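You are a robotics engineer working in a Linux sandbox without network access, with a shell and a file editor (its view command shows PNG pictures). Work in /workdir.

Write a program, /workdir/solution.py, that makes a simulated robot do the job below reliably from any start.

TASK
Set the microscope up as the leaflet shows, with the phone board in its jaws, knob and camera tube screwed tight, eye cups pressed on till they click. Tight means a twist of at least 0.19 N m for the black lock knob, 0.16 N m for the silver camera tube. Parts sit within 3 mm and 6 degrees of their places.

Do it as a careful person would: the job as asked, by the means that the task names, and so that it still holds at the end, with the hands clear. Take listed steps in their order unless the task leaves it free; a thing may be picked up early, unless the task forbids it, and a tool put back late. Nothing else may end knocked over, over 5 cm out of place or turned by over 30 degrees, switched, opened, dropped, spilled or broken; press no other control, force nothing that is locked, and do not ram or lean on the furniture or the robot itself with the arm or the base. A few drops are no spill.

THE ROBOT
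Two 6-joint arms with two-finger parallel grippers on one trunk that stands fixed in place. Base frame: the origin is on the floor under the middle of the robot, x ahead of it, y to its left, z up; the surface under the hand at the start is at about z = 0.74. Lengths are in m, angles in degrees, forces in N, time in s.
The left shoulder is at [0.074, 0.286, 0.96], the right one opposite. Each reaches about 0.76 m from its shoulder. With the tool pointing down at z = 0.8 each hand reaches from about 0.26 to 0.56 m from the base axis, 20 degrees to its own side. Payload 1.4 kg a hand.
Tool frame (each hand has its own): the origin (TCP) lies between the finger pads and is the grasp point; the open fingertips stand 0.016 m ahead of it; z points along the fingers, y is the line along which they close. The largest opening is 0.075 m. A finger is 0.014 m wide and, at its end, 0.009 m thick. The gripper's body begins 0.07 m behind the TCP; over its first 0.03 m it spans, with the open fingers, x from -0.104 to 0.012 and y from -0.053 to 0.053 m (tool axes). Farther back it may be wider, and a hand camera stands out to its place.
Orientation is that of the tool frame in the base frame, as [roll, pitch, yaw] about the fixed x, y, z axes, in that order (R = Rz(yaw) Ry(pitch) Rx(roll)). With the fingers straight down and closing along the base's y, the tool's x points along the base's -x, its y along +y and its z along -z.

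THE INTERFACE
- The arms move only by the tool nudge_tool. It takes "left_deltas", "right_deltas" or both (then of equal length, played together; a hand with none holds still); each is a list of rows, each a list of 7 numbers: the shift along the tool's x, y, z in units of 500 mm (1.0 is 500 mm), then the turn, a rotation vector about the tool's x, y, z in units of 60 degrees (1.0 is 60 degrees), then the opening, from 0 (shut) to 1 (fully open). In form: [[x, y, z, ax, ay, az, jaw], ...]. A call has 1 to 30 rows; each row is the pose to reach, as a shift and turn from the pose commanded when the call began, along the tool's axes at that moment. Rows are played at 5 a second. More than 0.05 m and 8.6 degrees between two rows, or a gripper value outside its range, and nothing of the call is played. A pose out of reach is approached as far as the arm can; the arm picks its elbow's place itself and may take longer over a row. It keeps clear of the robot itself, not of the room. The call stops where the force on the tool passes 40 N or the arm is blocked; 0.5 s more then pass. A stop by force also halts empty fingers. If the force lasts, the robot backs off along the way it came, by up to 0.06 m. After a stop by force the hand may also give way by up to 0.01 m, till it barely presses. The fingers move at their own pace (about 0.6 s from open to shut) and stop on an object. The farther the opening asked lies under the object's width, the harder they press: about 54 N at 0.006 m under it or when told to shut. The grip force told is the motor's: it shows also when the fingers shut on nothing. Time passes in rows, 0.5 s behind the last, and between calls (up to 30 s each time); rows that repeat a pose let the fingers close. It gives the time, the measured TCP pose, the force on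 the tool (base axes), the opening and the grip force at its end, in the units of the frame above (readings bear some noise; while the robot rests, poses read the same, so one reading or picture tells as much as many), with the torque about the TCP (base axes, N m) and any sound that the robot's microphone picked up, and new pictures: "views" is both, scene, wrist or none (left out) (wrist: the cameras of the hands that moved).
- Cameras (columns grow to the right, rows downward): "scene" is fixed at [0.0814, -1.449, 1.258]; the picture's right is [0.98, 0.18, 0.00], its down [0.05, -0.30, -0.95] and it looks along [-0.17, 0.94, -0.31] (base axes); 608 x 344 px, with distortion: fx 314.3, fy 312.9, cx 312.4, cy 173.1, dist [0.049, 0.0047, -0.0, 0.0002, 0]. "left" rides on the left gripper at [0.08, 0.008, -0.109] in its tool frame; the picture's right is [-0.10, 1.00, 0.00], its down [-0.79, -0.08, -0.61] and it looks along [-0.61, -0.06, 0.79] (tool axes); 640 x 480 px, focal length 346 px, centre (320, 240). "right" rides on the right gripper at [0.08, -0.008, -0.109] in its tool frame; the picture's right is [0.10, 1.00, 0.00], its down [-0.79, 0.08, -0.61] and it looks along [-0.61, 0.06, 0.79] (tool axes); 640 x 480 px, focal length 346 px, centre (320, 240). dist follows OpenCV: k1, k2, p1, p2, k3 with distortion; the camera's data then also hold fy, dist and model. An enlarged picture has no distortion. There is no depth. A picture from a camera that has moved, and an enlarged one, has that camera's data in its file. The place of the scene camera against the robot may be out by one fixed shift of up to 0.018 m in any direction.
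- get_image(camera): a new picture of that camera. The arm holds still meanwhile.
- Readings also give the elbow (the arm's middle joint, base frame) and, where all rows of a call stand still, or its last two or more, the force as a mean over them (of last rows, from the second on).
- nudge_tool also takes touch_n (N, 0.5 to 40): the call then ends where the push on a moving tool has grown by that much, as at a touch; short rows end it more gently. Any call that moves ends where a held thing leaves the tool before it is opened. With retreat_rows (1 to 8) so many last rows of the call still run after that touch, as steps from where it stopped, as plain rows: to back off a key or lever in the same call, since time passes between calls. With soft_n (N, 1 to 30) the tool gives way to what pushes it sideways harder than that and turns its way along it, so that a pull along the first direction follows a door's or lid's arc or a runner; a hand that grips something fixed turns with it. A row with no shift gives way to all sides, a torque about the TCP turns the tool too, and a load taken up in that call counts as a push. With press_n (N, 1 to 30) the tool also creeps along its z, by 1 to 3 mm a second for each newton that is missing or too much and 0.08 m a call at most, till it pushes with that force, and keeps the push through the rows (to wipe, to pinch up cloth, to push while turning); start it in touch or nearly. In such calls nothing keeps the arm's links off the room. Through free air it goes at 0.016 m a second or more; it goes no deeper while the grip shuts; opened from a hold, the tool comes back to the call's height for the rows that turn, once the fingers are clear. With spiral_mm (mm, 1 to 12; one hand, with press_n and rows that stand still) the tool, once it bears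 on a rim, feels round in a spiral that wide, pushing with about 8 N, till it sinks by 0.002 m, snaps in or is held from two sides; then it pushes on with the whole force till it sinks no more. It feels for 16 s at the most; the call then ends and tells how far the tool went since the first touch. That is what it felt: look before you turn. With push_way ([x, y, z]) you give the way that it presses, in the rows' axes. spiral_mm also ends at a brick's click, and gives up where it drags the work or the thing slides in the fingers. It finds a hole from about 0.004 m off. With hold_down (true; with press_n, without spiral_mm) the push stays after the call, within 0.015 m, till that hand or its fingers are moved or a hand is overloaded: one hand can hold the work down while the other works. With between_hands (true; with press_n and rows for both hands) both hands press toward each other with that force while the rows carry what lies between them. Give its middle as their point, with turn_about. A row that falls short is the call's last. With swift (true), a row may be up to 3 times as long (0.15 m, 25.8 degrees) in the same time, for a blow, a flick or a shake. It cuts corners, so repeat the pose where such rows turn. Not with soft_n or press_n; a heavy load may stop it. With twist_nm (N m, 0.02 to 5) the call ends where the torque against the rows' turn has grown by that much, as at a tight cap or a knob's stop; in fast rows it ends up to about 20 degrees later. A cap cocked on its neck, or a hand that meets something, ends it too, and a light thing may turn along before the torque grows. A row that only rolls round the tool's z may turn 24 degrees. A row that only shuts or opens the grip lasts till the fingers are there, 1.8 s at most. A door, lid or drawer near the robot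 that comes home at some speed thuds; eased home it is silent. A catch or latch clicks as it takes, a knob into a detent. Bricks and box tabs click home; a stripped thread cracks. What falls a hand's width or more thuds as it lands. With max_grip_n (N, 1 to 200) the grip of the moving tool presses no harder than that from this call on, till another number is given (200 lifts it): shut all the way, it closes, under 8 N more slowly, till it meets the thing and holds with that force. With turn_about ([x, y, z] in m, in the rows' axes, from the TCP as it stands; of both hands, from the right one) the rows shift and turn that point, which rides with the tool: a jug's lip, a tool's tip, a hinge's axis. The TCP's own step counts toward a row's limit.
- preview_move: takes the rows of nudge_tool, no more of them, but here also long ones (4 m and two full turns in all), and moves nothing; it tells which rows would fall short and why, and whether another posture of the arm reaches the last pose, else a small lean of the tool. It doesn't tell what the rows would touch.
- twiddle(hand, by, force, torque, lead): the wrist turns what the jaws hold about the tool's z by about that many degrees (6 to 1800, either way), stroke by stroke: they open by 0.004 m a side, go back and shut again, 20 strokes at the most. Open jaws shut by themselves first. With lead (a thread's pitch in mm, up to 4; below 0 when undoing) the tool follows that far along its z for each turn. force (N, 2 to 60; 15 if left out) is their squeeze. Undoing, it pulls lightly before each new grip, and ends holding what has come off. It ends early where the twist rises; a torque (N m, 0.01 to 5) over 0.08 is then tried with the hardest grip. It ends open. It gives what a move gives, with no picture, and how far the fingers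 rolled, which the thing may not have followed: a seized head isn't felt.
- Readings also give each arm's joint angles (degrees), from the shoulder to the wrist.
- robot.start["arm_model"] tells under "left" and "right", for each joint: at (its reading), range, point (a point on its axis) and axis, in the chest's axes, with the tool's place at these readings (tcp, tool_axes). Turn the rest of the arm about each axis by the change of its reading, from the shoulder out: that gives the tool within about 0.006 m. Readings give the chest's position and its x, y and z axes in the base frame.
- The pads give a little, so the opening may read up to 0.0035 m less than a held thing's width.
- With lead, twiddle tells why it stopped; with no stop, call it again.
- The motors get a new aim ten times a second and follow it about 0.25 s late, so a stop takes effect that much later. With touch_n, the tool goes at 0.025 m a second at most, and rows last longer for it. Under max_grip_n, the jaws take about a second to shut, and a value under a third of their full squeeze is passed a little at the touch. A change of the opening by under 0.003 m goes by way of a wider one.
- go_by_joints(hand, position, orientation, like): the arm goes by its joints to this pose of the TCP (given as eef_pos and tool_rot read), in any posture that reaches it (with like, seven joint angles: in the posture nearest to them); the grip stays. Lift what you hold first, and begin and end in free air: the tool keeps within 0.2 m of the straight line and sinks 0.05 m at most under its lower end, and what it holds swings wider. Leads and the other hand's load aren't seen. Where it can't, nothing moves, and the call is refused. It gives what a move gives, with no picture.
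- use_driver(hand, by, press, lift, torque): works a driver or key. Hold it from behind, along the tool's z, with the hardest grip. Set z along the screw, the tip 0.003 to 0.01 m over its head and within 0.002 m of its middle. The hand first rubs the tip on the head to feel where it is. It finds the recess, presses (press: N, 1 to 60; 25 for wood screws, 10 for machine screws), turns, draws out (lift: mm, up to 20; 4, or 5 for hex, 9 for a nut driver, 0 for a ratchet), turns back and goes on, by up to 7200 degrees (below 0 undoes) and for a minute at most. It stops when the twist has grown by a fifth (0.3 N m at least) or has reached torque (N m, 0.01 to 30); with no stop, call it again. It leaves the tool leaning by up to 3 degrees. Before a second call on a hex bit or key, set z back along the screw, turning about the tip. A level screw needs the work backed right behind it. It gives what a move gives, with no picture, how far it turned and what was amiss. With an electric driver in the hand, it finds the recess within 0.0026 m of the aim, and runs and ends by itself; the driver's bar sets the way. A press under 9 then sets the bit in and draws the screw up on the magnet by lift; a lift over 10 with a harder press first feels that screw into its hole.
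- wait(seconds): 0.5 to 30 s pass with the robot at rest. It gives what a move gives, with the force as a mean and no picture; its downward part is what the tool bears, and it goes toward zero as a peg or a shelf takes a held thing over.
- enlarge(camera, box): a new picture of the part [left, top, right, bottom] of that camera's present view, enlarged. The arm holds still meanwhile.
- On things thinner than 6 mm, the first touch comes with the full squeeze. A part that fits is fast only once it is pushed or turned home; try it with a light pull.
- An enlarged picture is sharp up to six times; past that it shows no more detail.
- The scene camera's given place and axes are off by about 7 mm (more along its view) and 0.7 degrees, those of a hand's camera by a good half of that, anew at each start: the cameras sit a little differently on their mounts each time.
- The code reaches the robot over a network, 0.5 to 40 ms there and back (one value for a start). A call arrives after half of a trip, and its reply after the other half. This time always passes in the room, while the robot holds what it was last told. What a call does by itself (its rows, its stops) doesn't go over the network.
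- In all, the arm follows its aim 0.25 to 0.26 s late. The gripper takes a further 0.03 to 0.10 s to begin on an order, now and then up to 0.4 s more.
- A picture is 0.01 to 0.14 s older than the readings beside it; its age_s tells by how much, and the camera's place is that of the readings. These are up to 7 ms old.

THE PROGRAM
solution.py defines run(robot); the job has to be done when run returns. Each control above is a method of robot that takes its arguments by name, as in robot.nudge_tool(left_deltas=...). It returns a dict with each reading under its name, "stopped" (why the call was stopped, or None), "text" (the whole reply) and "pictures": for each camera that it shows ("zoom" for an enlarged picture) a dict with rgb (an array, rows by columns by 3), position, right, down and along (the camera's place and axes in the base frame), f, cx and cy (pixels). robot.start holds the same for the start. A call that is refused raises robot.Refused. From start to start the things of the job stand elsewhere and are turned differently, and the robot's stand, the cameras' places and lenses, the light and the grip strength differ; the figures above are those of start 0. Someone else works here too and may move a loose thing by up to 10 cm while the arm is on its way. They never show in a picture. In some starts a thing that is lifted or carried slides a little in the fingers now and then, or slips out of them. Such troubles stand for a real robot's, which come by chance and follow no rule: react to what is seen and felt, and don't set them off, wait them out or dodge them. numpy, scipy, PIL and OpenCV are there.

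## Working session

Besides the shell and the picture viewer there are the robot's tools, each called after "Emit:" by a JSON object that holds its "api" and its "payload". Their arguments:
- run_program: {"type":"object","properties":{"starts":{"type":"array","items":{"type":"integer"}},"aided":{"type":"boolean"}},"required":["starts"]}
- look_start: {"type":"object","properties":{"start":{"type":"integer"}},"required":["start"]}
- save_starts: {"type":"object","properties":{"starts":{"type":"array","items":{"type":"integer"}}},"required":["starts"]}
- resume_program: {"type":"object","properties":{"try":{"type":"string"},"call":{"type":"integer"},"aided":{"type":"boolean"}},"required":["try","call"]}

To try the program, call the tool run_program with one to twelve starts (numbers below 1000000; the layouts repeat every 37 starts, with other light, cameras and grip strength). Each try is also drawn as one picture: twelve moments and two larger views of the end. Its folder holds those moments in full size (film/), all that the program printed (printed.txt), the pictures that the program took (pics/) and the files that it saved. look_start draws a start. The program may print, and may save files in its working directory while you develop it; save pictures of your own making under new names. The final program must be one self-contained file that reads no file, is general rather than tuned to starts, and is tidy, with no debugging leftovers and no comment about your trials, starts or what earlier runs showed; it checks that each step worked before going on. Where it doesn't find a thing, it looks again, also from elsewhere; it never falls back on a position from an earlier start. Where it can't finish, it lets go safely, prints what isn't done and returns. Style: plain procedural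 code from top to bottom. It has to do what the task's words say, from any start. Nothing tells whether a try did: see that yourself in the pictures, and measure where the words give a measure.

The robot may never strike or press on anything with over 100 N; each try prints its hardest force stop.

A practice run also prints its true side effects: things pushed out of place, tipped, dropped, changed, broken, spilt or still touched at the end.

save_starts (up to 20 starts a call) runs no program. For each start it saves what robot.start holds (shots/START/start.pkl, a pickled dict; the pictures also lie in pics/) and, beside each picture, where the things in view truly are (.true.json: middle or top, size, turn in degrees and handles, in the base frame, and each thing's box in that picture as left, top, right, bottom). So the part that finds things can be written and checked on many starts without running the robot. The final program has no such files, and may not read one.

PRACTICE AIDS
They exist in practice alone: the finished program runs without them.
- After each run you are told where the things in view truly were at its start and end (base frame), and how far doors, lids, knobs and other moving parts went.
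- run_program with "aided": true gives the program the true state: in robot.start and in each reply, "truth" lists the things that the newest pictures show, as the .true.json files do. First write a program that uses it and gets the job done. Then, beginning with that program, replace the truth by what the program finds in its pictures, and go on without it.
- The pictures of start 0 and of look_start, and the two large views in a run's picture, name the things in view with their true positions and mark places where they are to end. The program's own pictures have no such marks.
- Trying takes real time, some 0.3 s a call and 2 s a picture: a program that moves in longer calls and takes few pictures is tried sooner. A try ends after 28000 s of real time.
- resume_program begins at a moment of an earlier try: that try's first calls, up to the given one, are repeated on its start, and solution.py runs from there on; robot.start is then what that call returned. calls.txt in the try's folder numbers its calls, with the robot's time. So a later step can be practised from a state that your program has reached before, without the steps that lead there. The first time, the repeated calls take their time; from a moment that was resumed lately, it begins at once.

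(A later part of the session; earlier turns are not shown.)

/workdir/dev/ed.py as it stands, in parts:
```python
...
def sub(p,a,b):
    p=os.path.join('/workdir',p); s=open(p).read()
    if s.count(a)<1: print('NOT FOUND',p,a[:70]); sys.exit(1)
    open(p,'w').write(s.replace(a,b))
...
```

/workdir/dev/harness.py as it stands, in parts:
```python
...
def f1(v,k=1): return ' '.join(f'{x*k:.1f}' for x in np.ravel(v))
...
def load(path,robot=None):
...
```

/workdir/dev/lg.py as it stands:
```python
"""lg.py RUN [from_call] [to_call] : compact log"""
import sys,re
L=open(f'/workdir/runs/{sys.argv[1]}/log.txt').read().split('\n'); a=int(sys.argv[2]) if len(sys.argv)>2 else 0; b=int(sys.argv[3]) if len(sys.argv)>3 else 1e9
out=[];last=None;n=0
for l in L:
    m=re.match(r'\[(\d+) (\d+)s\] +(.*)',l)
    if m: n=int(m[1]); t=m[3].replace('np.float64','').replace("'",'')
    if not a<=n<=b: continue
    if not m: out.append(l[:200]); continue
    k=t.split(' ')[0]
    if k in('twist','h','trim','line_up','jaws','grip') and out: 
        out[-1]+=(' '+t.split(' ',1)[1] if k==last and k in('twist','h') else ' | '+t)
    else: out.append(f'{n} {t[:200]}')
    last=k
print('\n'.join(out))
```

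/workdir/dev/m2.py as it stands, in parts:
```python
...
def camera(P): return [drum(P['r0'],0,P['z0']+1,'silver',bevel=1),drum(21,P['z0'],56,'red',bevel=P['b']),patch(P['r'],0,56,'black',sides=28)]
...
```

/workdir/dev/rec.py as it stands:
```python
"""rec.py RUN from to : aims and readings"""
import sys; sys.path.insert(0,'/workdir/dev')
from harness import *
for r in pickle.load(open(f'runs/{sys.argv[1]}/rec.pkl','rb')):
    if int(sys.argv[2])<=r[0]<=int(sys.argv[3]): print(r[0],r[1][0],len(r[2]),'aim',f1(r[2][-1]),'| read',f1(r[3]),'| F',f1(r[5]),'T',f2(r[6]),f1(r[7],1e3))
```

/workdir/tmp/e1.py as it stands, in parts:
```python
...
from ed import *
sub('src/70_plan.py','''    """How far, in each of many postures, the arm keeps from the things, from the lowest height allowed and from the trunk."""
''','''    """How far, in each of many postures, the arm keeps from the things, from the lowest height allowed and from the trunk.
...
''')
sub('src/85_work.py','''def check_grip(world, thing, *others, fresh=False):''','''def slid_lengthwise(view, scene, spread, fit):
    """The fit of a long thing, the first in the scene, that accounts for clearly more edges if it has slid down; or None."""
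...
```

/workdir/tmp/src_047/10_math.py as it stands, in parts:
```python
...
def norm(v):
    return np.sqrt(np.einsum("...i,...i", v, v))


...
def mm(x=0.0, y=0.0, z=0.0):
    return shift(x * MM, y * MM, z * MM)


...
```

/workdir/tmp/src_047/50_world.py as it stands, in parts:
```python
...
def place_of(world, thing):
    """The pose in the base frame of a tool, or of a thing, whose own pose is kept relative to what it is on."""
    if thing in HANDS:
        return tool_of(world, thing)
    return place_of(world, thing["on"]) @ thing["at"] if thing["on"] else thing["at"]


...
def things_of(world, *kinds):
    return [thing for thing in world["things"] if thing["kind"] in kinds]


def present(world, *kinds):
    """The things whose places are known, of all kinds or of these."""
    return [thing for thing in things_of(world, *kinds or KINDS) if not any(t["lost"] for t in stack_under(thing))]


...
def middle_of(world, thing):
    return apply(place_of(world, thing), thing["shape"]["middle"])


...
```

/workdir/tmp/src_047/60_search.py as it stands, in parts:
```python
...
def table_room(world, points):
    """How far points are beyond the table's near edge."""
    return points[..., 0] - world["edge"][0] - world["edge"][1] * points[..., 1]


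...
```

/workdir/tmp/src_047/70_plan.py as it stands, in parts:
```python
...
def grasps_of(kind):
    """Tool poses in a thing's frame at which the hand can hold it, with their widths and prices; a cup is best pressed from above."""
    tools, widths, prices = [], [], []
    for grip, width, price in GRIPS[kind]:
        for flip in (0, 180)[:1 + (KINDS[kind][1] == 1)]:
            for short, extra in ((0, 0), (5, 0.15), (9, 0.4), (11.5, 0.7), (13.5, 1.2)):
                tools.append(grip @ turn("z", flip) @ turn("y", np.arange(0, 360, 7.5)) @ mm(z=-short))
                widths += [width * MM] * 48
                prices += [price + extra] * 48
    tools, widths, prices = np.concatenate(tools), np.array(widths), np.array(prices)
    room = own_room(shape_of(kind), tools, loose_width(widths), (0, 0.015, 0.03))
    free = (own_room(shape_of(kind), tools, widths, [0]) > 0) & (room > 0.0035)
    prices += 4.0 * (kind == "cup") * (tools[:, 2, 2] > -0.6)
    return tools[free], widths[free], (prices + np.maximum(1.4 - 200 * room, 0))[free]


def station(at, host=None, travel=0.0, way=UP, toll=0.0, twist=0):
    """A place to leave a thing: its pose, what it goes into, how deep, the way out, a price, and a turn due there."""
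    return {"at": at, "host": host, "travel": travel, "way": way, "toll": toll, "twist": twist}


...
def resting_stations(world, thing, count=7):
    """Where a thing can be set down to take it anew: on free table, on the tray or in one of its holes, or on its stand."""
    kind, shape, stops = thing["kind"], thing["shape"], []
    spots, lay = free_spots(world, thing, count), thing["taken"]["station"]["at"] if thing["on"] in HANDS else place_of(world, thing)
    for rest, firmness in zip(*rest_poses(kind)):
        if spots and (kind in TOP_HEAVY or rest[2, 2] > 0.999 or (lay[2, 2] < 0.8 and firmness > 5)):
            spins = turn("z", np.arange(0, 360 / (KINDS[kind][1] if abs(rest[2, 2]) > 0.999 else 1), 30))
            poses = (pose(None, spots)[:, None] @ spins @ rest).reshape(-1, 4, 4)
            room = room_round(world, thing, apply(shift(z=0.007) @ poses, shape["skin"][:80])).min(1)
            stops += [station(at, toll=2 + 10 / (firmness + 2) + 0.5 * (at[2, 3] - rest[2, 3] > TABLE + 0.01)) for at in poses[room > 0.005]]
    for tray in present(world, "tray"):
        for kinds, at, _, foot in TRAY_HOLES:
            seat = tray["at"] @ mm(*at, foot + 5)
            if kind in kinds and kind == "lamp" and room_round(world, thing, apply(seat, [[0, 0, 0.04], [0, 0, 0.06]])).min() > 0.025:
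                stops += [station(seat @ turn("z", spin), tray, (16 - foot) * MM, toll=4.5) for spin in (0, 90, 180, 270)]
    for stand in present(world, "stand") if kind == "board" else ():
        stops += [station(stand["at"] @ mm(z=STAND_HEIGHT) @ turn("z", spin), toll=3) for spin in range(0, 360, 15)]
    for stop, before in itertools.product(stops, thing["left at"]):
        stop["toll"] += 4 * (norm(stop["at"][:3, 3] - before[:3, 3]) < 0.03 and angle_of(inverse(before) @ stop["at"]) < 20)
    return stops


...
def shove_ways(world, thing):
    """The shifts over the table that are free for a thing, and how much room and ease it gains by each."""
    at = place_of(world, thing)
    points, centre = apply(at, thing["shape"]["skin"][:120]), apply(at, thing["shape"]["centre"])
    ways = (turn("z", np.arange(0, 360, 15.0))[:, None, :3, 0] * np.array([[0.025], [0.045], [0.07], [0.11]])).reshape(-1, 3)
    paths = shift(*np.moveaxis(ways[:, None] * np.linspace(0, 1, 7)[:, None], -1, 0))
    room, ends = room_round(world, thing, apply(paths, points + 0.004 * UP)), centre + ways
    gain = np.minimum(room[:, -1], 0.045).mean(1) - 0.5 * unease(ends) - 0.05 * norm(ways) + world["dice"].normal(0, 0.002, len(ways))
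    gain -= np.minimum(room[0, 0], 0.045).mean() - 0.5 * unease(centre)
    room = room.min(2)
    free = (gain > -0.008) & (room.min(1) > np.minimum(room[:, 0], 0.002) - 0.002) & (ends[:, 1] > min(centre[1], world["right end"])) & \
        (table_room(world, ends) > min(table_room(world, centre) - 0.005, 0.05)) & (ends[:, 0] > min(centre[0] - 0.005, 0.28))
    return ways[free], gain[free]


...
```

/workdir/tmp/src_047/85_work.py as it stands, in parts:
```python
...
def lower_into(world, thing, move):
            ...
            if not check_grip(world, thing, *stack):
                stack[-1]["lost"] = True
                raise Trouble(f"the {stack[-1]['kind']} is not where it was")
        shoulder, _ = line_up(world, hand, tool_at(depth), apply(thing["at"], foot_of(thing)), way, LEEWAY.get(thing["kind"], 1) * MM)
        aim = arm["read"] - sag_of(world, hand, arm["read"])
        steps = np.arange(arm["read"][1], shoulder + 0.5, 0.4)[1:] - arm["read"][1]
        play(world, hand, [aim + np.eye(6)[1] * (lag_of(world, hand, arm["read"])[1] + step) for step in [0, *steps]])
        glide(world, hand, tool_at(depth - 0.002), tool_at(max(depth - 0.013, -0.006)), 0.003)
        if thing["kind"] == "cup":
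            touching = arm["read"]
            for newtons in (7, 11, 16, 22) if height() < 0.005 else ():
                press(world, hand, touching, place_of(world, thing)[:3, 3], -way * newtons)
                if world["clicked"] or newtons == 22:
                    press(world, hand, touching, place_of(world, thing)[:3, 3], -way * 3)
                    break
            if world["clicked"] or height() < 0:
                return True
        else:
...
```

```bash
cd /workdir; cat src/80_move.py
```

```text
# ----------------------------------------------------------------------------------------------
# Moving: rows are worked out in joint space, with the joints' friction and sag made up for
# ----------------------------------------------------------------------------------------------

SOFTNESS = np.array([0.75, 0.75, 0.75, 5.2, 5.4, 5.7])  # degrees that each joint yields to a N m
SAG = np.array([0, 0.14, 0.14, 0, 0, 0])  # degrees that the empty arm hangs below its aim


class Trouble(Exception):
    """A step did not go as it should."""


def hear(world, reply):
    world["clicked"] |= any(sound in str(reply.get("heard")) for sound in ("snap", "click"))
    world["clock"] = reply["clock"]
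    for hand in HANDS:
        note_joints(world, hand, joints_for(hand, tool_read(reply, hand)))
        world[hand].update(width=reply[hand + "_width"], torque=np.array(reply[hand + "_wrist_torque"]))
    return reply


def sag_of(world, hand, q):
    """By how many degrees the arm's weight and the load in the hand pull the joints down."""
    return SAG + SOFTNESS * (weight_torques(hand, q, world[hand]["load"]) - weight_torques(hand, q)) + world[hand]["droop"]


def lag_of(world, hand, q):
    """By how many degrees the joints trail their aims; their friction grows with the weight that they bear."""
    torques = np.abs(weight_torques(hand, q, world[hand]["load"]))
    return world[hand]["lag"] + np.array([0, 0.09, 0.1, 0, 0, 0]) * torques


def play(world, hand, aims, **options):
    """Sends the arm through these joint aims, one to a row; gives the last reply."""
    arm = world[hand]
    aims = np.vstack([arm["aim"], np.clip(np.vstack([*aims]), JOINT_LOW - [40, 0, 20, 0, 12, 0], JOINT_HIGH + [40, 0, 0, 0, 12, 0])])
    steps = inverse(forward(hand, aims[:-1])) @ forward(hand, aims[1:])
    pieces = np.int32(np.maximum(norm(steps[:, :3, 3]) / 0.046, angle_of(steps) / 8.2)) + 1
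    aims = np.vstack([np.linspace(a, b, n + 1)[1:] for a, b, n in zip(aims, aims[1:], pieces)])
    while len(aims):
        steps = inverse(forward(hand, arm["aim"])) @ forward(hand, aims[:30])
        count = max(1, int(np.cumprod(angle_of(steps) < 150).sum()))
        rows = np.c_[steps[:, :3, 3] / 0.5, Rotation.from_matrix(steps[:, :3, :3]).as_rotvec(degrees=True) / 60,
                     np.full(len(steps), arm["jaw"])]
        reply = hear(world, world["robot"].nudge_tool(**{hand + "_deltas": rows[:count].tolist()}, **options))
        if reply["stopped"] or "out of reach" in reply["text"]:
            for each in HANDS:
                world[each].update(aim=world[each]["read"] - sag_of(world, each, world[each]["read"]), adrift=True)
            if thing := held_by(world, hand):
                still_held(world, thing)
            break
        arm["aim"], aims = aims[count - 1], aims[count:]
    return reply


def jump(world, hand, q):
    """An absolute move to a posture near by. It sets the arm's aim anew, which is not known after a stop."""
    arm = world[hand]
    aim = q - sag_of(world, hand, q)
    tool = forward(hand, aim)
    try:
        hear(world, world["robot"].go_by_joints(
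            hand=hand, position=tool[:3, 3].tolist(), like=np.insert(aim, 2, 0).tolist(),
            orientation=Rotation.from_matrix(tool[:3, :3]).as_euler("xyz", degrees=True).tolist()))
        arm.update(aim=aim, adrift=False)
    except world["robot"].Refused:
        pass


def set_jaws(world, hand, width, **options):
    """Shuts the fingers, or opens them to a width; as they open, the arm stops pushing."""
    arm = world[hand]
    arm["jaw"] = float(np.clip(width / OPENING, 0, 1))
    return play(world, hand, [arm["read"] - sag_of(world, hand, arm["read"]) if width else arm["aim"]] * 4, **options)


def travel(world, hand, goal):
    """Goes through free air to a posture, once the other arm is out of the way; it does not push on if its load meets something."""
    arm, other = world[hand], HANDS[hand == "left"]
    if goal is not PARK and np.abs(world[other]["read"] - PARK).max() > 5:
        travel(world, other, PARK)
        world[other]["adrift"] = True
    for attempt in range(3):
        rows = find_route(world, hand, goal)
        if rows is None:
            break
        if arm["adrift"] and len(rows):
            skipped = min(3 * attempt, len(rows) - 1)
            jump(world, hand, rows[skipped] if skipped else arm["read"])
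            rows = rows[skipped:]
        rows = np.vstack([arm["read"], rows])
        if len(rows) > 3:
            rows = np.vstack([rows[0], 0.65 * rows[0] + 0.35 * rows[1], rows[1:-1], 0.35 * rows[-2] + 0.65 * rows[-1], rows[-1]])
        ahead = np.diff(rows, axis=0)
        aims = rows[1:] + lag_of(world, hand, goal) * np.clip(ahead / 0.1, -1, 1) * 0.7 - [sag_of(world, hand, q) for q in rows[1:]]
        if len(aims):
            play(world, hand, aims)
        missed = np.abs(arm["read"] - goal).max()
        if not arm["adrift"] and missed > 5 and 0 < arm["load"][0] < 0.5:
            withdraw(world, hand, 0.05 * UP)
            break
        if not arm["adrift"]:
            learn_droop(arm, goal, 1)
            if missed < 3:
                return
        arm["adrift"] = True
    arm["failures"].append(goal)
    raise Trouble("the arm found no free way")


def run_up(lag, aim, way):
    """Rows that back the joints off and bring them to their aim at a steady pace, which friction upsets least."""
    pace = np.array([0.2, 0.5, 0.5, 0.5, 0.5, 0.5])
    return [aim - way * back for back in [2 * lag + 3.2 * pace] * 2 + [2 * pace, pace, 0]]


def learn_lag(arm, goal, way):
    """After a move through free air: joints that fell short of their goal trail more than was thought."""
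    if arm["load"][0] < 0.15:
        arm["lag"] = np.clip(arm["lag"] + 0.1 * np.clip(way * (goal - arm["read"]), -0.5, 0.5), LAG - 0.2, LAG + 0.3)
    learn_droop(arm, goal, np.abs(way))


def learn_droop(arm, goal, moved):
    """With a heavy load, what these joints missed their goal by is mostly its doing."""
    mass = arm["load"][0]
    arm["droop"] = np.clip(arm["droop"] + min(mass, 0.5) * moved * (arm["read"] - goal), -4 * mass, 4 * mass)


def leaning_readings(world, hand, tools):
    """The joint readings for tool poses; where the wrist cannot bend far enough, the tool leans about its tip."""
    for _ in range(12):
        q = reading_for(world, hand, tools)
        excess = np.maximum(q[:, 3] - JOINT_HIGH[3] + 1, 0)
        if excess.max() < 0.3:
            break
        axis = link_frames(hand, q[-1])[3][:3, 1]
        tools = pose(turn(axis, -0.3 * np.minimum(excess, 10))[:, :3, :3] @ tools[:, :3, :3], tools[:, :3, 3])
    return q


def follow(world, hand, tools, from_afar=False, torques=0, **options):
    """Takes the tool truly through these poses, a row to each after the first; the joints may bear torques meanwhile."""
    arm, q = world[hand], leaning_readings(world, hand, tools)
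    ways = np.sign(np.diff(q, axis=0)) * (np.ptp(q, axis=0) > 0.12)
    sag, lag = sag_of(world, hand, q[-1]) - SOFTNESS * torques, lag_of(world, hand, q[-1])
    lead = [q[0] + ways[0] * lag - sag]
    if from_afar:
        ways = np.where(ways == 0, 1, ways)
        lead = run_up(lag, q[0] + ways[0] * lag - sag, ways[0])
    lead = [] if "twist_nm" in options else list(rows_between(hand, arm["aim"], lead[0], 0.02, 5)) + lead[1:]
    reply = play(world, hand, lead + list(q[1:] + ways * lag - sag), **options)
    if from_afar and not arm["load"][0] and not arm["adrift"]:
        learn_lag(arm, q[-1], ways[-1])
    return reply


def glide(world, hand, start, end, pace=0.006, from_afar=False, **options):
    """A straight move of the tool at so many metres a row, which slows down at its end."""
    twist = to_twist(inverse(start) @ end)
    step = 1 / max(norm(twist[:3]) / pace, np.degrees(norm(twist[3:])) / 3, 1)
    slow = min(step, 0.55 / (np.ptp(reading_for(world, hand, np.array([start, end])), axis=0).max() + 1e-6))
    parts = np.r_[np.linspace(0, 1 - 2 * slow, int(1 / step) + 2), 1 - slow, 1] if slow < 0.25 else np.linspace(0, 1, int(1 / slow) + 2)
    return follow(world, hand, np.array([start @ from_twist(twist * part) for part in parts]), from_afar, **options)


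def trim(world, hand, tool, jolts):
    """Moves the joints that are off for this pose, with jolts of so many degrees; gives larger jolts for those that stick."""
    arm, before = world[hand], world[hand]["read"]
    off = reading_for(world, hand, tool) - before
    way = np.sign(off) * (np.abs(off) > 0.2)
    aim = before + way * (np.abs(off) + lag_of(world, hand, before)) - sag_of(world, hand, before)
    play(world, hand, [aim - 0.6 * off] + [aim + way * jolts] * 2 * bool(np.any(jolts)) + [aim])
    return (jolts + 0.35) * (way != 0) * (np.abs(arm["read"] - before) < 0.3 * np.abs(off))


def torques_for(hand, q, point, force):
    """The joints' torques with which the hand puts a force (N) on a point."""
    return np.r_[force, np.cross(point, force)] @ joint_motions(hand, q)[0]


def press(world, hand, touching, point, force):
    """From this posture, in which the tool or its load touches something, presses on a point with a force (N)."""
    torques = torques_for(hand, touching, point, force)
    aim = touching + SOFTNESS * torques + np.clip(torques / 0.3, -1, 1) * lag_of(world, hand, touching)
    play(world, hand, np.linspace(world[hand]["aim"], aim - sag_of(world, hand, touching), 4)[1:])


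def withdraw(world, hand, way, pace=0.008):
    """A straight move from where the tool stands by this shift in the base frame."""
    tool = tool_of(world, hand)
    return glide(world, hand, tool, pose(None, way) @ tool, pace)


def line_up(world, hand, tool, corners, way, play_left):
    """Sets the other joints so that the shoulder alone will bring these points of the tool to their places.

    Gives the shoulder's reading for that and by how much the points will then miss across the way."""
    arm = world[hand]
    goal = reading_for(world, hand, tool)
    points = apply(tool, corners)
    motions = np.radians(joint_motions(hand, goal)[0])
    slopes = motions[:3] + np.cross(motions[3:].T, points[:, None]).transpose(0, 2, 1)
    centre = slopes.mean(0)
    sides = np.where(np.linalg.solve(motions, np.r_[-way, 0, 0, 0]) < 0, -1.0, 1.0)
    for attempt in range(6):
        off = arm["read"] - goal
        off[1] = 0
        off[1] = -(way @ centre @ off) / (way @ centre[:, 1])
        misses = slopes @ off
        miss = norm(misses - np.outer(misses @ way, way)).max()
        allowed = play_left * (1 + attempt / 6)
        if (miss < allowed and np.abs(off[3:]).max() < 0.8) or attempt == 5:
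            return goal[1] + off[1], miss
        swing = norm(np.moveaxis(slopes - centre, 2, 0)).max(1) * np.abs(off)
        redo = np.r_[[False] * 3, ((swing > 0.5 * allowed) | (np.abs(off) > 0.6))[3:]]
        wrist = off[3:] * ~redo[3:]
        wanted = goal + np.r_[-np.linalg.solve(centre[:, :3], centre[:, 3:] @ wrist), wrist]
        redo[[0, 2]] = np.abs(arm["read"] - wanted)[[0, 2]] * norm(centre.T)[[0, 2]] > 0.35 * allowed
        redo[0] |= not redo.any()
        lag = lag_of(world, hand, goal)
        aim = np.where(redo, wanted + sides * lag, arm["read"]) - sag_of(world, hand, goal)
        play(world, hand, run_up(lag, aim, sides * redo))
        learn_lag(arm, wanted, sides * redo)


def take_view(world, hand):
    arm = world[hand]
    reply = play(world, hand, [arm["aim"]] * 2, views="wrist")
    return dict(make_view(reply["pictures"][hand], camera_of(world, hand)), hand=hand, width=arm["width"], q=arm["read"])


def view_from(world, hand, postures):
    """A list with a picture from the first of these postures that the arm gets to; it is empty if there is none."""
    if len(postures):
        postures = postures[room_at(world, hand, postures, world[hand]["width"], carried=carried_points(world, hand)) > 0.03]
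    for q in postures[:2]:
        try:
            travel(world, hand, q)
            return [take_view(world, hand)]
        except Trouble:
            continue
    return []


def view_of(world, hand, target, *wish):
    return view_from(world, hand, viewpoints(world, hand, target, *wish))
```

```bash
cd /workdir; python dev/lg.py 046_start29 | grep -n -i "cup" | head -20 | cut -c1-160; cat dev/sh.py; ls shots/ | tr '\n' ' '; python - <<'E'
import json,glob
for s in (29,66):
  for f in glob.glob(f'/workdir/shots/{s}/pics/*scene*.true.json'):
    for t in json.load(open(f)):
        if isinstance(t,dict) and 'cup' in t.get('name',''): print(s,t)
E
```

```text
13:53 FOUND cup 411.6 326.7 747.5 tilt 0
14:53 FOUND cup 322.0 424.0 747.5 tilt 0
292:374 PUT ASIDE cup
293:374 MOVE cup (left, (1.39), 411.9 326.2 rest 0, tilt, 1, -7.1 42.1 100.1 39.6 89.7 24.4)
294:376 look cup 0.81/0.4 [0.3 -0.2 -0.0 | 0.1 -0.1 0.0]
297:380 look cup 0.77/0.8 [-0.5 -0.4 -0.3 | -0.0 0.1 0.0]
298:380 MOVE cup (left, (0.22), goal, tilt, 0, 46.3 27.5 119.4 35.1 88.1 -56.4) | grip (0.64, slid, 0.2)
302:386 look cup 0.85/0.5 [-0.5 0.0 0.0 | 0.1 -0.1 -0.0]
340:430 MOVE cup (right, (1.83), 290.7 105.3 rest 0, tilt, 0, 55.5 53.8 71.3 55.0 89.1 81.2)
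528:810 MOVE cup (right, (1.84), 290.7 105.2 rest 0, tilt, 0, 66.0 56.7 65.6 57.8 89.1 -73.3)
529:816 look cup 0.10/0.9 [-0.9 1.7 -0.1 | -0.0 -0.0 -0.3]
530:816 PRINT Trying again: the cup is not where it was.
531:816 FIND AGAIN cup
535:825 guesses cup 3 3 0.36/90 0.27/90 0.27/90 0.27/90 0.26*/86
536:825 FOUND cup 321.2 103.5 777.9 tilt 90
537:825 look cup 0.60/1.0 [0.6 -3.8 -0.4 | 1.9 0.6 0.2]
538:825 look cup 0.63/0.9 [0.7 -0.9 1.0 | -0.0 0.1 0.0]
539:825 look cup 0.41/1.0 [0.2 -1.5 -0.8 | 0.3 -0.1 0.4]
540:825 MOVE cup (left, (7.07), 324.9 111.0 rest 89, tilt, 9, 44.8 29.3 116.1 30.5 95.1 -42.2)
541:825 MOVE cup (left, (2.04), 321.7 423.8 rest 0, tilt, 8, -27.3 26.5 127.2 22.0 94.4 34.7)
"""sh.py [-w|-m|-z] S:n S:n .. (run prefix from env R): views with belief after study"""
import sys; sys.path.insert(0,'/workdir/dev')
from show import *
a=sys.argv[1:]; box=(0,0,640,480)
if a[0][0]=='-': box={'-m':(140,70,500,340),'-z':(200,130,440,310),'-w':box}[a[0]]; a=a[1:]
ims=[]
for x in a:
    s,n=x.split(':'); raw=n.endswith('r'); n=n.rstrip('r'); run=s if 'start' in s else f"{os.environ['R']}_start{s}"
    v,w=load_view(run,n); study(w,v,[t for t in w['things'] if t['on'] and not t['fitted']])
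    ims.append((x,overlay(v,w,1 if box[2]==640 else 2,box,not raw)))
tile(ims,min(len(ims),3),400)
0 1 10 11 12 13 14 15 16 17 18 19 2 3 4 5 6 7 8 9 
```

```bash
cd /workdir; R=046 python dev/sh.py -z 29:850 29:854 29:857 29:867 2>&1 | tail -3
```

```text
(no output)
```

View /workdir/tmp/a.png

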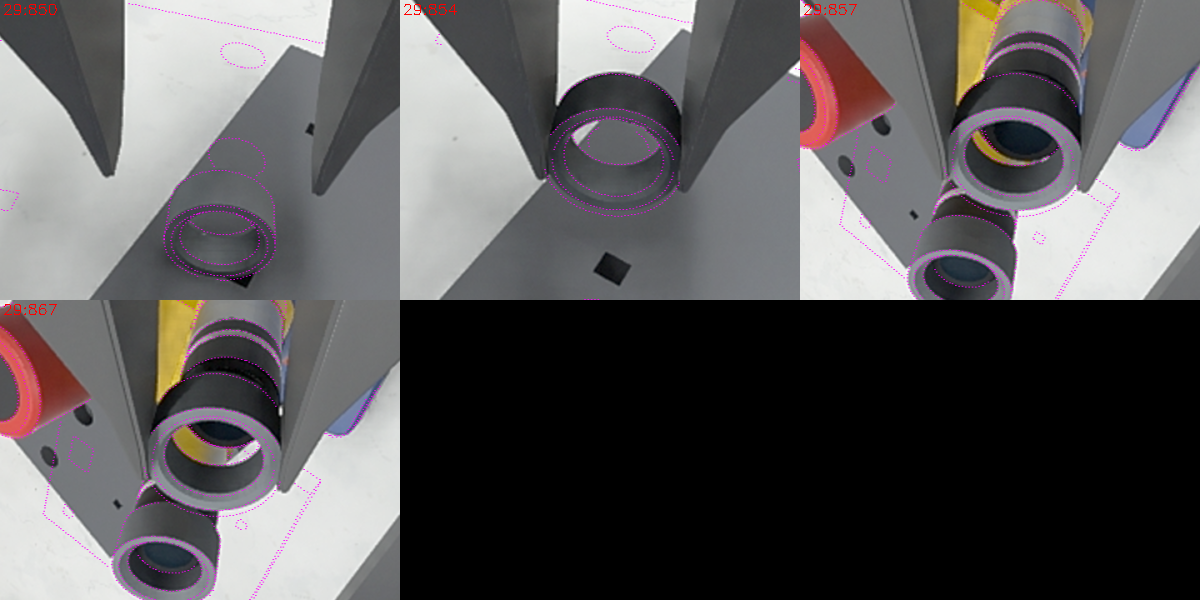

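```bash
cd /workdir; python - <<'E'
import sys; sys.path.insert(0,'dev')
from ed import *
sub('src/70_plan.py','''    """Where a thing can be set down to take it anew: on free table, on the tray or in one of its holes, or on its stand."""''',
'''    """Where a thing can be set down to take it anew: on free table, on the tray or in one of its holes, or on a stand.

    The microscope's camera is such a stand for a cup, which the hand can then take from the side."""''')
sub('src/70_plan.py','''    for stop, before in itertools.product(stops, thing["left at"]):''',
'''    for camera in present(world, "camera") if kind == "cup" else ():
        stops += [station(place_of(world, camera) @ mm(z=56), camera, 0.001, toll=7)] * camera["fitted"]
    for stop, before in itertools.product(stops, thing["left at"]):''')
sub('src/85_work.py','''        if thing["kind"] == "cup":
            touching = arm["read"]''','''        if host["kind"] == "eyepiece":
            touching = arm["read"]''')
E
cat dev/sim.py | head -60; time python dev/sim.py -v -s12 runs/047_start36/s12.pkl 2>&1 | tail -20
```

```text
"""sim.py STATE.. : kinematic dry run of all steps (no pictures, no physics)"""
import sys; sys.path.insert(0,'/workdir/dev')
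from harness import *
import harness
def install(seed=0,verbose=False):
    rng=np.random.default_rng(seed); S={'rows':0,'calls':0,'log':[],'want':0.,'strokes':0,'picks':0}
    G['SOFTNESS']=np.zeros(6); G['lag_of']=lambda w,h,q:np.zeros(6); G['learn_lag']=lambda *a:None; G['learn_droop']=lambda *a:None
    def note(*a):
        S['log'].append(' '.join(map(str,a)))
        if verbose: print(*a,flush=True)
    def play(w,h,aims,**o):
        aims=np.vstack([*aims]); S['rows']+=len(aims); S['calls']+=1
        if (aims<JOINT_LOW-[50,0,20,0,15,0]).any() or (aims>JOINT_HIGH+[50,0,0,0,15,0]).any(): note('LIMIT',sys._getframe(2).f_code.co_name,f1(aims[slack_of(aims).argmin()]))
        w[h]['aim']=w[h]['read']=aims[-1]
        w[h]['width']=max(w[h]['jaw']*OPENING,S['want'] if w[h]['jaw']==0 else 0)
        return {'stopped':None}
    def jump(w,h,q): w[h].update(aim=q,read=q,adrift=False)
    G['play']=play; G['jump']=jump; G['press']=lambda w,*a:w.update(clicked=True)
    G['take_view']=lambda w,h:None
    def jiggle(w,t,a,b): 
        m=pose(None,middle_of(w,t)); t['at']=m@shift(*rng.normal(0,a*MM,2))@turn('z',rng.normal(0,b))@inverse(m)@t['at']
    def look_at(w,h,*things):
        for t in things:
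            if not t['on']: jiggle(w,t,.7,1)
        return {'fit':1,'surprise':0,'length':100}
    G['look_at']=look_at
    def check_grip(w,t,*o,fresh=False):
        if fresh: t['at']=mm(rng.normal(0,.8),0,rng.normal(0,.8))@turn('y',rng.normal(0,1))@t['at']
        return True
    G['check_grip']=check_grip
    def rr(w,t,h,tool,opening): S['want']=GRIPS[t['kind']][0][1]*MM if t['kind'] in THREADS else S['want']
    wrap('reach_round',None,rr)
    def pp(w,t,m):
        S['want']=m['width']
        if m['skewed']: note('skew',f1(angle_of(inverse(m['square'])@m['tool'])))
    wrap('pick_up',None,pp)
    def a_set(r,w,t,*a):
        if t['kind']!='board': t['at']=shift(z=floor_at(w,t['at'][None,:3,3])[0]-apply(t['at'],t['shape']['points'])[:,2].min())@t['at']
    wrap('set_down',a_set)
    def twist_on(w,h,r,seat): S['strokes']+=1; return float(S['strokes']%3==0 or sys._getframe(1).f_code.co_name=='tighten')
    G['twist_on']=twist_on
    def fa(w,t):
        if np.allclose(t['at'],np.eye(4)): raise Trouble('no way: unknown')
        t['lost']=False; jiggle(w,t,2,15)
    G['find_again']=fa
    def a_move(r,w,t,g,*a,**k):
        if verbose: sys.stdout.write(' '.join(map(str,(' MOVE',t['kind'],r and (r['hand'],round(float(r['price']),1),'goal' if any(r['station'] is x for x in g) else f1(r['station']['at'][:2,3],1e3),'tilt',round(float(angle_between(r['tool'][:3,2],-UP))),'rest',round(float(angle_between(r['station']['at'][:3,2],UP)))),f'{time.time()-S["t"]:.1f}s\n'))).replace("'",''))
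    wrap('next_move',a_move,lambda *a,**k:S.update(t=time.time()))
    wrap('pick_up',lambda *a:S.update(picks=S['picks']+1))
    wrap('shove',lambda r,w,t:note('SHOVE' if r else 'noshove',t['kind'],f1(middle_of(w,t)[:2],1e3))); wrap('change_seats',lambda r,*a:r and note('SWAP')); wrap('release',None,lambda *a:note('RELEASE'))
    wrap('put_aside',None,lambda w,t,*a:note('ASIDE',t['kind']))
    wrap('best_stroke',lambda r,w,t,*a:len(r[1])<20 and note('stroke',len(r[1]),'t%d'%angle_between(r[1][0][:3,2],-UP)))
    import builtins
    G['print']=lambda *a:note(str(a[0])[14:34])
    return S
def dry(w,S,steps=range(99),keep=None):
    out=[]
    for i,step in enumerate(STEPS):
        n=S['picks']; S['log'].clear(); t0=time.time()
        if keep and steps==range(99): dump(w,f'/workdir/tmp/{keep}_{i}')
 MOVE cup (left, 16.1, 512.3 353.9, tilt, 38, rest, 0) 1.2s
 MOVE cup (left, 16.2, 377.2 328.2, tilt, 38, rest, 0) 1.3s
 MOVE cup (left, 14.0, 449.0 -69.0, tilt, 37, rest, 1) 1.2s
 MOVE cup (right, 6.3, 449.0 -69.0, tilt, 82, rest, 1) 1.1s
 MOVE cup (right, 0.6, goal, tilt, 56, rest, 27) 0.2s
 MOVE cup (left, 16.2, 377.2 328.2, tilt, 38, rest, 0) 1.2s
 MOVE cup (left, 14.1, 449.0 -69.0, tilt, 35, rest, 1) 0.7s
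 MOVE cup (left, 6.3, 449.0 -69.0, tilt, 82, rest, 1) 1.2s
 MOVE cup (left, 0.7, goal, tilt, 57, rest, 27) 0.2s
36/s12.pkl 12s rows 425 calls 42: cup+2 12s
real	0m12.853s
user	0m12.470s
sys	0m0.363s
```

```bash
cd /workdir; python dev/lg.py 047_start51 | awk '/STATE s1 /{f=1} /STATE s2 /{f=0} f' | grep -v -E "^[0-9]+ look (base|tray|None)" | head -70 | cut -c1-190
```

```text
101 STATE s1 after plate
101 MOVE jaw (right, (23.24), 246.5 -2.1 rest 90, tilt, 4, 58.3 37.8 105.1 39.0 92.3 40.9)
101 MOVE jaw None
103 look jaw 0.75/0.4 [-0.0 -0.2 0.2 | 0.9 0.0 -0.0]
104 follow 37.0 off(world) 1.5 0.2 -1.0 ang 0.4 F -1.3 1.2 2.8 | jaws 46.5 54.1
106 follow 30.0 off(world) -0.1 -0.2 -0.2 ang 0.3 F 0.2 -0.3 -2.7 | grip None
107 look jaw None
107 MOVE jaw (right, (12.74), 311.8 -321.9 rest 90, tilt, 0, 0.7 21.4 136.1 23.2 89.6 -58.2) | grip (0.31, slid, 1.4) | grip (0.73, slid, 4.6)
109 look jaw 0.32/1.3 [-1.5 -0.1 -1.1 | 0.8 1.0 0.5]
110 follow 23.0 off(world) 0.0 -0.7 4.1 ang 0.4 F -1.7 0.4 8.0 | jaws 56.7 0.0
112 follow 45.0 off(world) -0.3 0.2 0.3 ang 0.3 F -0.4 0.1 -2.4
113 look jaw 0.82/1.1 [-0.0 2.0 -0.4 | 9.5 -0.6 0.5]
113 MOVE jaw (right, (13.05), 309.2 -322.2 rest 90, tilt, 23, -15.1 16.8 142.4 19.0 67.0 -82.9)
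115 look jaw 0.84/0.7 [-0.1 -1.1 -0.3 | 0.1 0.3 -0.1]
116 follow 37.0 off(world) 0.5 -0.2 -0.4 ang 0.2 F -0.5 -2.2 1.6 | jaws 45.0 53.9
118 follow 30.0 off(world) 1.7 0.2 0.1 ang 0.1 F 0.3 0.3 -3.6 | grip (0.79, slid, 1.4)
119 look jaw 0.78/1.1 [0.2 0.1 -0.3 | -0.0 -1.2 -0.1]
119 MOVE jaw (right, (11.14), 342.6 25.5 rest 90, tilt, 21, 49.2 33.3 108.5 17.4 84.4 -8.9) | grip (0.74, slid, 0.4)
122 follow 23.0 off(world) 2.1 1.3 3.3 ang 0.7 F 0.6 -1.1 3.2 | jaws 57.1 0.1
124 follow 45.0 off(world) -1.2 0.6 -0.5 ang 0.4 F 3.4 4.3 -1.3
125 look jaw 0.82/1.1 [0.0 -1.5 -0.9 | 0.1 0.1 -0.0]
125 MOVE jaw (right, (8.07), 346.2 27.0 rest 89, tilt, 52, 45.1 28.4 141.1 -41.2 76.5 -6.9)
127 look jaw 0.74/0.6 [0.1 -0.3 -1.1 | -0.6 0.1 0.0]
128 follow 37.0 off(world) 0.7 0.1 0.2 ang 0.4 F -1.7 -2.9 2.4 | jaws 45.1 53.7
130 follow 30.0 off(world) 0.7 0.3 -0.6 ang 0.1 F 0.6 -0.4 -3.7 | grip (0.67, slid, 2.2)
131 look jaw 0.71/2.1 [-0.9 0.1 -0.0 | 0.1 2.6 -0.2]
131 MOVE jaw (right, (5.86), 305.0 -333.6 rest 0, tilt, 35, -40.8 31.3 141.3 16.3 56.4 77.4) | grip (0.83, slid, 0.5)
134 look 
135 follow 23.0 off(world) 0.5 2.6 2.9 ang 0.7 F -0.7 -0.3 5.1 | jaws 57.2 0.0
137 follow 45.0 off(world) 0.2 -0.0 0.1 ang 0.2 F -0.1 1.6 -3.7
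138 look jaw 0.03/0.2 [0.3 -0.0 -0.0 | 0.0 0.1 -0.2]
138 FIND AGAIN jaw
140 look 
142 look 
144 look 
144 guesses jaw 3 3 0.76/89 0.51/92 0.44/90 0.37/42 0.33/90
144 FOUND jaw 294.8 -350.5 750.0 tilt 89
144 look jaw 0.80/0.2 [-0.1 -0.3 0.4 | -0.1 0.4 -0.3]
144 look jaw 0.82/0.9 [-0.3 0.7 -0.6 | 0.4 -0.0 0.4]
144 look jaw 0.80/1.0 [0.2 0.3 -0.9 | -0.3 -0.3 -0.1]
144 MOVE jaw (right, (3.86), 301.9 -338.8 rest 89, tilt, 29, -43.8 28.5 142.5 16.5 61.8 75.9)
146 look jaw 0.75/0.6 [-0.1 0.1 0.3 | 0.2 0.2 0.3]
147 follow 37.0 off(world) -1.0 -0.7 -0.9 ang 0.3 F -0.5 -0.3 1.1 | jaws 45.0 53.9
149 follow 30.0 off(world) 1.3 -0.7 -0.0 ang 0.3 F 0.1 -0.1 -3.3 | grip (0.84, slid, 4.1)
150 look jaw 0.84/0.9 [-0.0 -0.3 -0.6 | -0.5 0.6 -0.3]
150 MOVE jaw (right, (0.82), goal, tilt, 61, -5.5 22.3 153.7 -32.4 36.8 -44.0) | grip (0.57, slid, 1.3) | grip (0.57, slid, 1.7)
157 follow 11.0 off(world) 7.6 5.2 12.0 ang 3.7 F -3.1 0.6 6.8 | h 8.6
157 work_in
158 follow 0.0 off(world) 0.2 -1.4 -3.5 ang 0.9 F -1.7 2.4 2.3 | h 4.9 4.9
159 follow 8.9 off(world) 1.4 0.5 5.8 ang 1.0 F -5.1 -4.3 11.1 | h -0.1 | jaws 57.2 0.0
161 follow 45.0 off(world) 1.0 0.0 -1.4 ang 0.2 F 1.0 2.3 -3.6
162 look jaw 0.94/0.4 [0.3 -0.2 0.0 | 0.3 0.2 -0.1]
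162 MOVE jaw None
162 MOVE jaw None
162 SWAP False
162 MOVE jaw None
162 SHOVE jaw (left, 0.0 110.0 0.0, , 6)
166 look jaw 0.66/0.5 [0.1 0.6 0.0 | -0.1 -0.2 0.1]
167 follow 32.0 off(world) 1.5 -0.4 0.5 ang 0.5 F 1.0 1.0 2.6
169 follow 110.0 off(world) 1.9 -2.5 1.5 ang 0.5 F 1.4 -2.4 -1.5
170 follow 41.0 off(world) 1.1 0.9 0.5 ang 0.4 F -0.1 1.4 -2.0
170 FIND AGAIN jaw
172 look 
174 look 
176 look 
176 guesses jaw 3 3 0.69/89 0.36/82 0.29/22 0.29/44 0.27/99
176 FOUND jaw 213.3 179.0 750.0 tilt 89
176 look jaw 0.64/0.4 [-0.1 -0.7 -0.4 | 0.3 -0.2 0.7]
176 look jaw None
176 look jaw 0.77/0.7 [0.1 0.3 1.1 | -0.2 0.3 -0.4]
```

```bash
cd /workdir; python - <<'E'
import sys; sys.path.insert(0,'dev')
from ed import *
sub('src/70_plan.py','''    prices += 4.0 * (kind == "cup") * (tools[:, 2, 2] > -0.6)''','''    prices += (kind == "cup") * (tools[:, 2, 2] > -0.6) * (6 + 4 * tools[:, 2, 2])''')
E
python dev/lg.py 047_start51 176 260 | grep -v -E "^[0-9]+ look (base|tray|None)" | grep -v -E "look $" | head -50 | cut -c1-190; python dev/sim.py -v -s12 runs/047_start36/s12.pkl 2>&1 | tail -12; grep -n -E "^(9[12][0-9]|7[0-9][0-9])" runs/047_start36/calls.txt | head -0; grep -E "STATE s12" runs/047_start36/log.txt
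```

```text
176 guesses jaw 3 3 0.69/89 0.36/82 0.29/22 0.29/44 0.27/99
176 FOUND jaw 213.3 179.0 750.0 tilt 89
176 look jaw 0.64/0.4 [-0.1 -0.7 -0.4 | 0.3 -0.2 0.7]
176 look jaw None
176 look jaw 0.77/0.7 [0.1 0.3 1.1 | -0.2 0.3 -0.4]
176 MOVE jaw (left, (19.73), 206.3 190.4 rest 89, tilt, 16, 34.5 31.7 125.3 42.3 88.1 8.0)
178 look jaw 0.65/0.4 [-0.1 0.4 0.2 | -0.0 -0.1 0.3]
179 follow 37.0 off(world) 1.4 -0.4 0.7 ang 0.4 F 0.7 1.0 1.0
180 SOUND [heard: thud] | jaws 0.1 41.2 | jaws 59.3 0.0
182 follow 45.0 off(world) 1.4 1.2 0.4 ang 0.5 F -1.1 -1.0 -3.3
182 PRINT Trying again: the fingers did not close on the jaw as they should.
182 FIND AGAIN jaw
188 guesses jaw 3 3 
194 guesses jaw 3 3  | grip None | grip None | grip (0.80, slid, 0.1) | grip (0.78, slid, 0.0) | grip (0.75, slid, 0.8)
228 guesses jaw 2 16 
 MOVE cup (left, 17.6, 512.3 353.9, tilt, 38, rest, 0) 2.3s
 MOVE cup (left, 17.6, 377.2 328.2, tilt, 38, rest, 0) 1.5s
 MOVE cup (left, 15.4, 449.0 -69.0, tilt, 37, rest, 1) 0.6s
 MOVE cup (right, 7.8, 449.0 -69.0, tilt, 82, rest, 1) 0.8s
 MOVE cup (right, 0.6, goal, tilt, 56, rest, 27) 0.2s
 MOVE cup (left, 17.7, 377.2 328.2, tilt, 38, rest, 0) 1.9s
 MOVE cup (left, 15.6, 449.0 -69.0, tilt, 35, rest, 1) 0.6s
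 MOVE cup (left, 7.8, 449.0 -69.0, tilt, 82, rest, 1) 0.7s
 MOVE cup (left, 0.7, goal, tilt, 57, rest, 27) 0.1s
36/s12.pkl 12s rows 425 calls 42: cup+2 12s
[835 3570s] STATE s12 after eyepiece
```

```bash
cd /workdir; R=047 python dev/sh.py -w 51:166 51:172 51:178; python dev/rec.py 047_start51 177 182; python - <<'E'
import sys; sys.path.insert(0,'/workdir/dev')
from harness import *
w=load('runs/047_start51/s1.pkl')[1]; print(w['edge'],w['right end']); 
for t in things_of(w,'jaw','base'): print(t['kind'],f1(middle_of(w,t),1e3))
print(table_room(w,np.array([[.2133,.179,.74],[.2063,.1904,.74]])))
E
sed -n '/^def find_table_edge/,/^def [a-z_]*(.*):$/p;/^def table_room/,/^$/p' src/60_search.py
```

```text
177 l 12 aim 34.5 26.9 119.6 52.3 88.8 8.2 | read 33.9 25.9 120.5 53.0 88.0 6.7 | F -2.3 2.3 0.9 T -0.04 0.09 -0.04 59.1
178 l 2 aim 34.5 26.9 119.6 52.3 88.8 8.2 | read 33.9 25.9 120.5 52.7 88.2 7.6 | F -1.3 2.1 0.4 T -0.03 0.10 -0.03 59.1
179 l 14 aim 35.3 32.6 125.8 41.4 89.1 8.8 | read 34.9 31.3 125.4 42.2 88.5 8.2 | F 0.7 1.0 1.0 T -0.04 0.06 -0.03 59.1
180 l 4 aim 35.3 32.6 125.8 41.4 89.1 8.8 | read 34.9 31.8 125.4 42.0 88.6 8.2 | F 0.4 1.1 1.2 T -0.02 0.07 -0.02 0.1
181 l 4 aim 34.9 31.6 125.3 42.0 88.6 8.2 | read 34.7 31.8 125.4 42.0 88.5 8.1 | F 0.2 0.1 -1.6 T 0.03 0.01 -0.01 59.3
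182 l 9 aim 34.1 25.0 119.5 53.4 88.5 7.3 | read 33.9 25.9 120.6 52.3 88.4 7.6 | F -1.1 -1.0 -3.3 T -0.08 -0.03 0.04 59.3
[0.202 0.02 ] -0.588578880314063
base 419.4 -195.9 773.1
jaw 234.8 -8.9 750.1
jaw 231.8 85.4 750.0
[0.0077 0.0005]
def table_room(world, points):
    """How far points are beyond the table's near edge."""
    return points[..., 0] - world["edge"][0] - world["edge"][1] * points[..., 1]

def find_table_edge(world, views):
    """Finds the table's near edge, the longest straight step from dark to light: its x at y = 0, and its slope."""
    xs, ys = np.arange(0, 0.42, 0.004), np.arange(-0.6, 0.6, 0.02)
    cells, steps, counts = np.stack(np.meshgrid(xs, ys, TABLE), -1)[:, :, 0], 0.0, 0.5
    for view in views:
        add_known(world, view, present(world))
        x, y, z = np.moveaxis(apply(inverse(view["camera"]), cells), -1, 0)
        pixels = half_pixels(view, x, y, z)
        light = np.log(cv2.pyrDown(view["rgb"]).min(2) + np.float32(20)).take(pixels)
        seen = (view["depth"].take(pixels) > z) & (z > 0.05)
        seen = seen[:, 2:] & seen[:, :-2]
        steps, counts = steps + seen * np.clip(light[:, 2:] - light[:, :-2], -0.15, 0.15), counts + seen
    lines = np.stack(np.meshgrid(np.arange(0.05, 0.4, 0.002), np.arange(-0.2, 0.2, 0.005)), -1).reshape(-1, 2)
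    columns = np.clip(np.round((lines[:, :1] + lines[:, 1:] * ys) / 0.004).astype(int) - 1, 0, len(xs) - 3)
    world["edge"] = lines[(steps / counts)[np.arange(len(ys)), columns].sum(1).argmax()]


def review(world, views, things):
```

View /workdir/tmp/a.png

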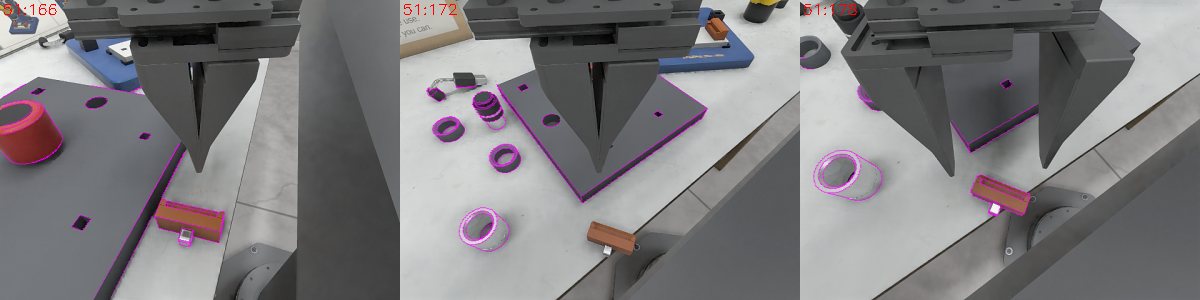

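```bash
cd /workdir; python dev/why.py runs/047_start51/s1.pkl:1 | grep -E "jaw|stop 0"; python dev/top.py runs/047_start51/s1.pkl:1:.28,.08; python - <<'E'
import sys; sys.path.insert(0,'dev')
from ed import *
sub('src/70_plan.py','''    """The shifts over the table that are free for a thing, and how much room and ease it gains by each."""''',
'''    """The shifts over the table that are free for a thing, and how much room and ease it gains by each.

    A pushed thing strays by up to a fifth of its way, so pushes along the table's edge are short."""''')
sub('src/70_plan.py','''    room = room.min(2)
    free = (gain > -0.008) & (room.min(1) > np.minimum(room[:, 0], 0.002) - 0.002) & (ends[:, 1] > min(centre[1], world["right end"])) & \\
        (table_room(world, ends) > min(table_room(world, centre) - 0.005, 0.05)) & (ends[:, 0] > min(centre[0] - 0.005, 0.28))
''','''    room, inland = room.min(2), table_room(world, centre)
    free = (gain > -0.008) & (room.min(1) > np.minimum(room[:, 0], 0.002) - 0.002) & (ends[:, 1] > min(centre[1], world["right end"])) & \\
        (table_room(world, ends) - 0.2 * norm(ways) > np.clip(inland - 0.011, min(inland, 0.018), 0.05)) & (ends[:, 0] > min(centre[0] - 0.005, 0.28))
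''')
E
python dev/sim.py -v -s1 runs/047_start51/s1.pkl 2>&1 | tail -32
```

```text
jaw 234.8 -8.9 750.1 tilt 90.2 yaw -67.7 base 419.4 -196.0 -122.2
  stop 0 left 3300 ok:44 trunk:1551 tray:671 camera:13 table:3 trunk+tray:465
  stop 0 right 1873 ok:35 trunk:696 tray:647 table:8 trunk+tray:283 table+tray:62
jaw 231.8 85.4 750.0 tilt 89.3 yaw 161.9 base 419.4 -196.0 -122.2
  stop 0 left 2074 tray:735 trunk+tray:1158 table+tray:48 tray+jaw:22 tray+tube:1 trunk+table+tray:86
  stop 0 right 1896 tray:104 trunk+tray:1538 table+tray:27 lim+tray:4 tray+jaw:3 trunk+table+tray:116
 MOVE jaw (right, 23.2, 246.5 -2.1, tilt, 4, rest, 90) 11.5s
 MOVE jaw None 6.3s
skew 13.0
 MOVE jaw (right, 12.6, 311.8 -321.9, tilt, 1, rest, 90) 6.1s
 MOVE jaw (right, 9.7, 314.4 -321.3, tilt, 30, rest, 90) 3.5s
 MOVE jaw (right, 6.2, 335.9 13.9, tilt, 59, rest, 0) 2.7s
 MOVE jaw (right, 2.0, 336.4 14.5, tilt, 23, rest, 0) 0.4s
 MOVE jaw (right, 0.3, goal, tilt, 23, rest, 0) 0.1s
 MOVE jaw None 6.3s
 MOVE jaw None 6.3s
 MOVE jaw None 7.4s
SHOVE jaw 232.5 123.7
 MOVE jaw None 5.9s
 MOVE jaw None 6.0s
 MOVE jaw None 7.0s
SHOVE jaw 229.9 143.9
 MOVE jaw None 5.6s
 MOVE jaw None 5.7s
 MOVE jaw None 6.9s
SHOVE jaw 245.9 201.7
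 MOVE jaw (left, 13.0, 241.3 210.3, tilt, 2, rest, 89) 5.4s
 MOVE jaw (left, 10.9, 342.6 25.6, tilt, 2, rest, 90) 4.4s
 MOVE jaw (right, 7.9, 344.9 25.3, tilt, 52, rest, 90) 2.8s
 MOVE jaw (right, 5.7, 305.0 -333.6, tilt, 37, rest, 0) 2.3s
 MOVE jaw (right, 2.1, 306.6 -335.5, tilt, 8, rest, 0) 0.2s
 MOVE jaw (right, 0.2, goal, tilt, 7, rest, 0) 0.1s
51/s1.pkl 129s rows 804 calls 66: jaw+4 129s [skew 13.0, SHOVE jaw 232.5 123.7, SHOVE jaw 229.9 143.9, SHOVE jaw 245.9 201.7]
```

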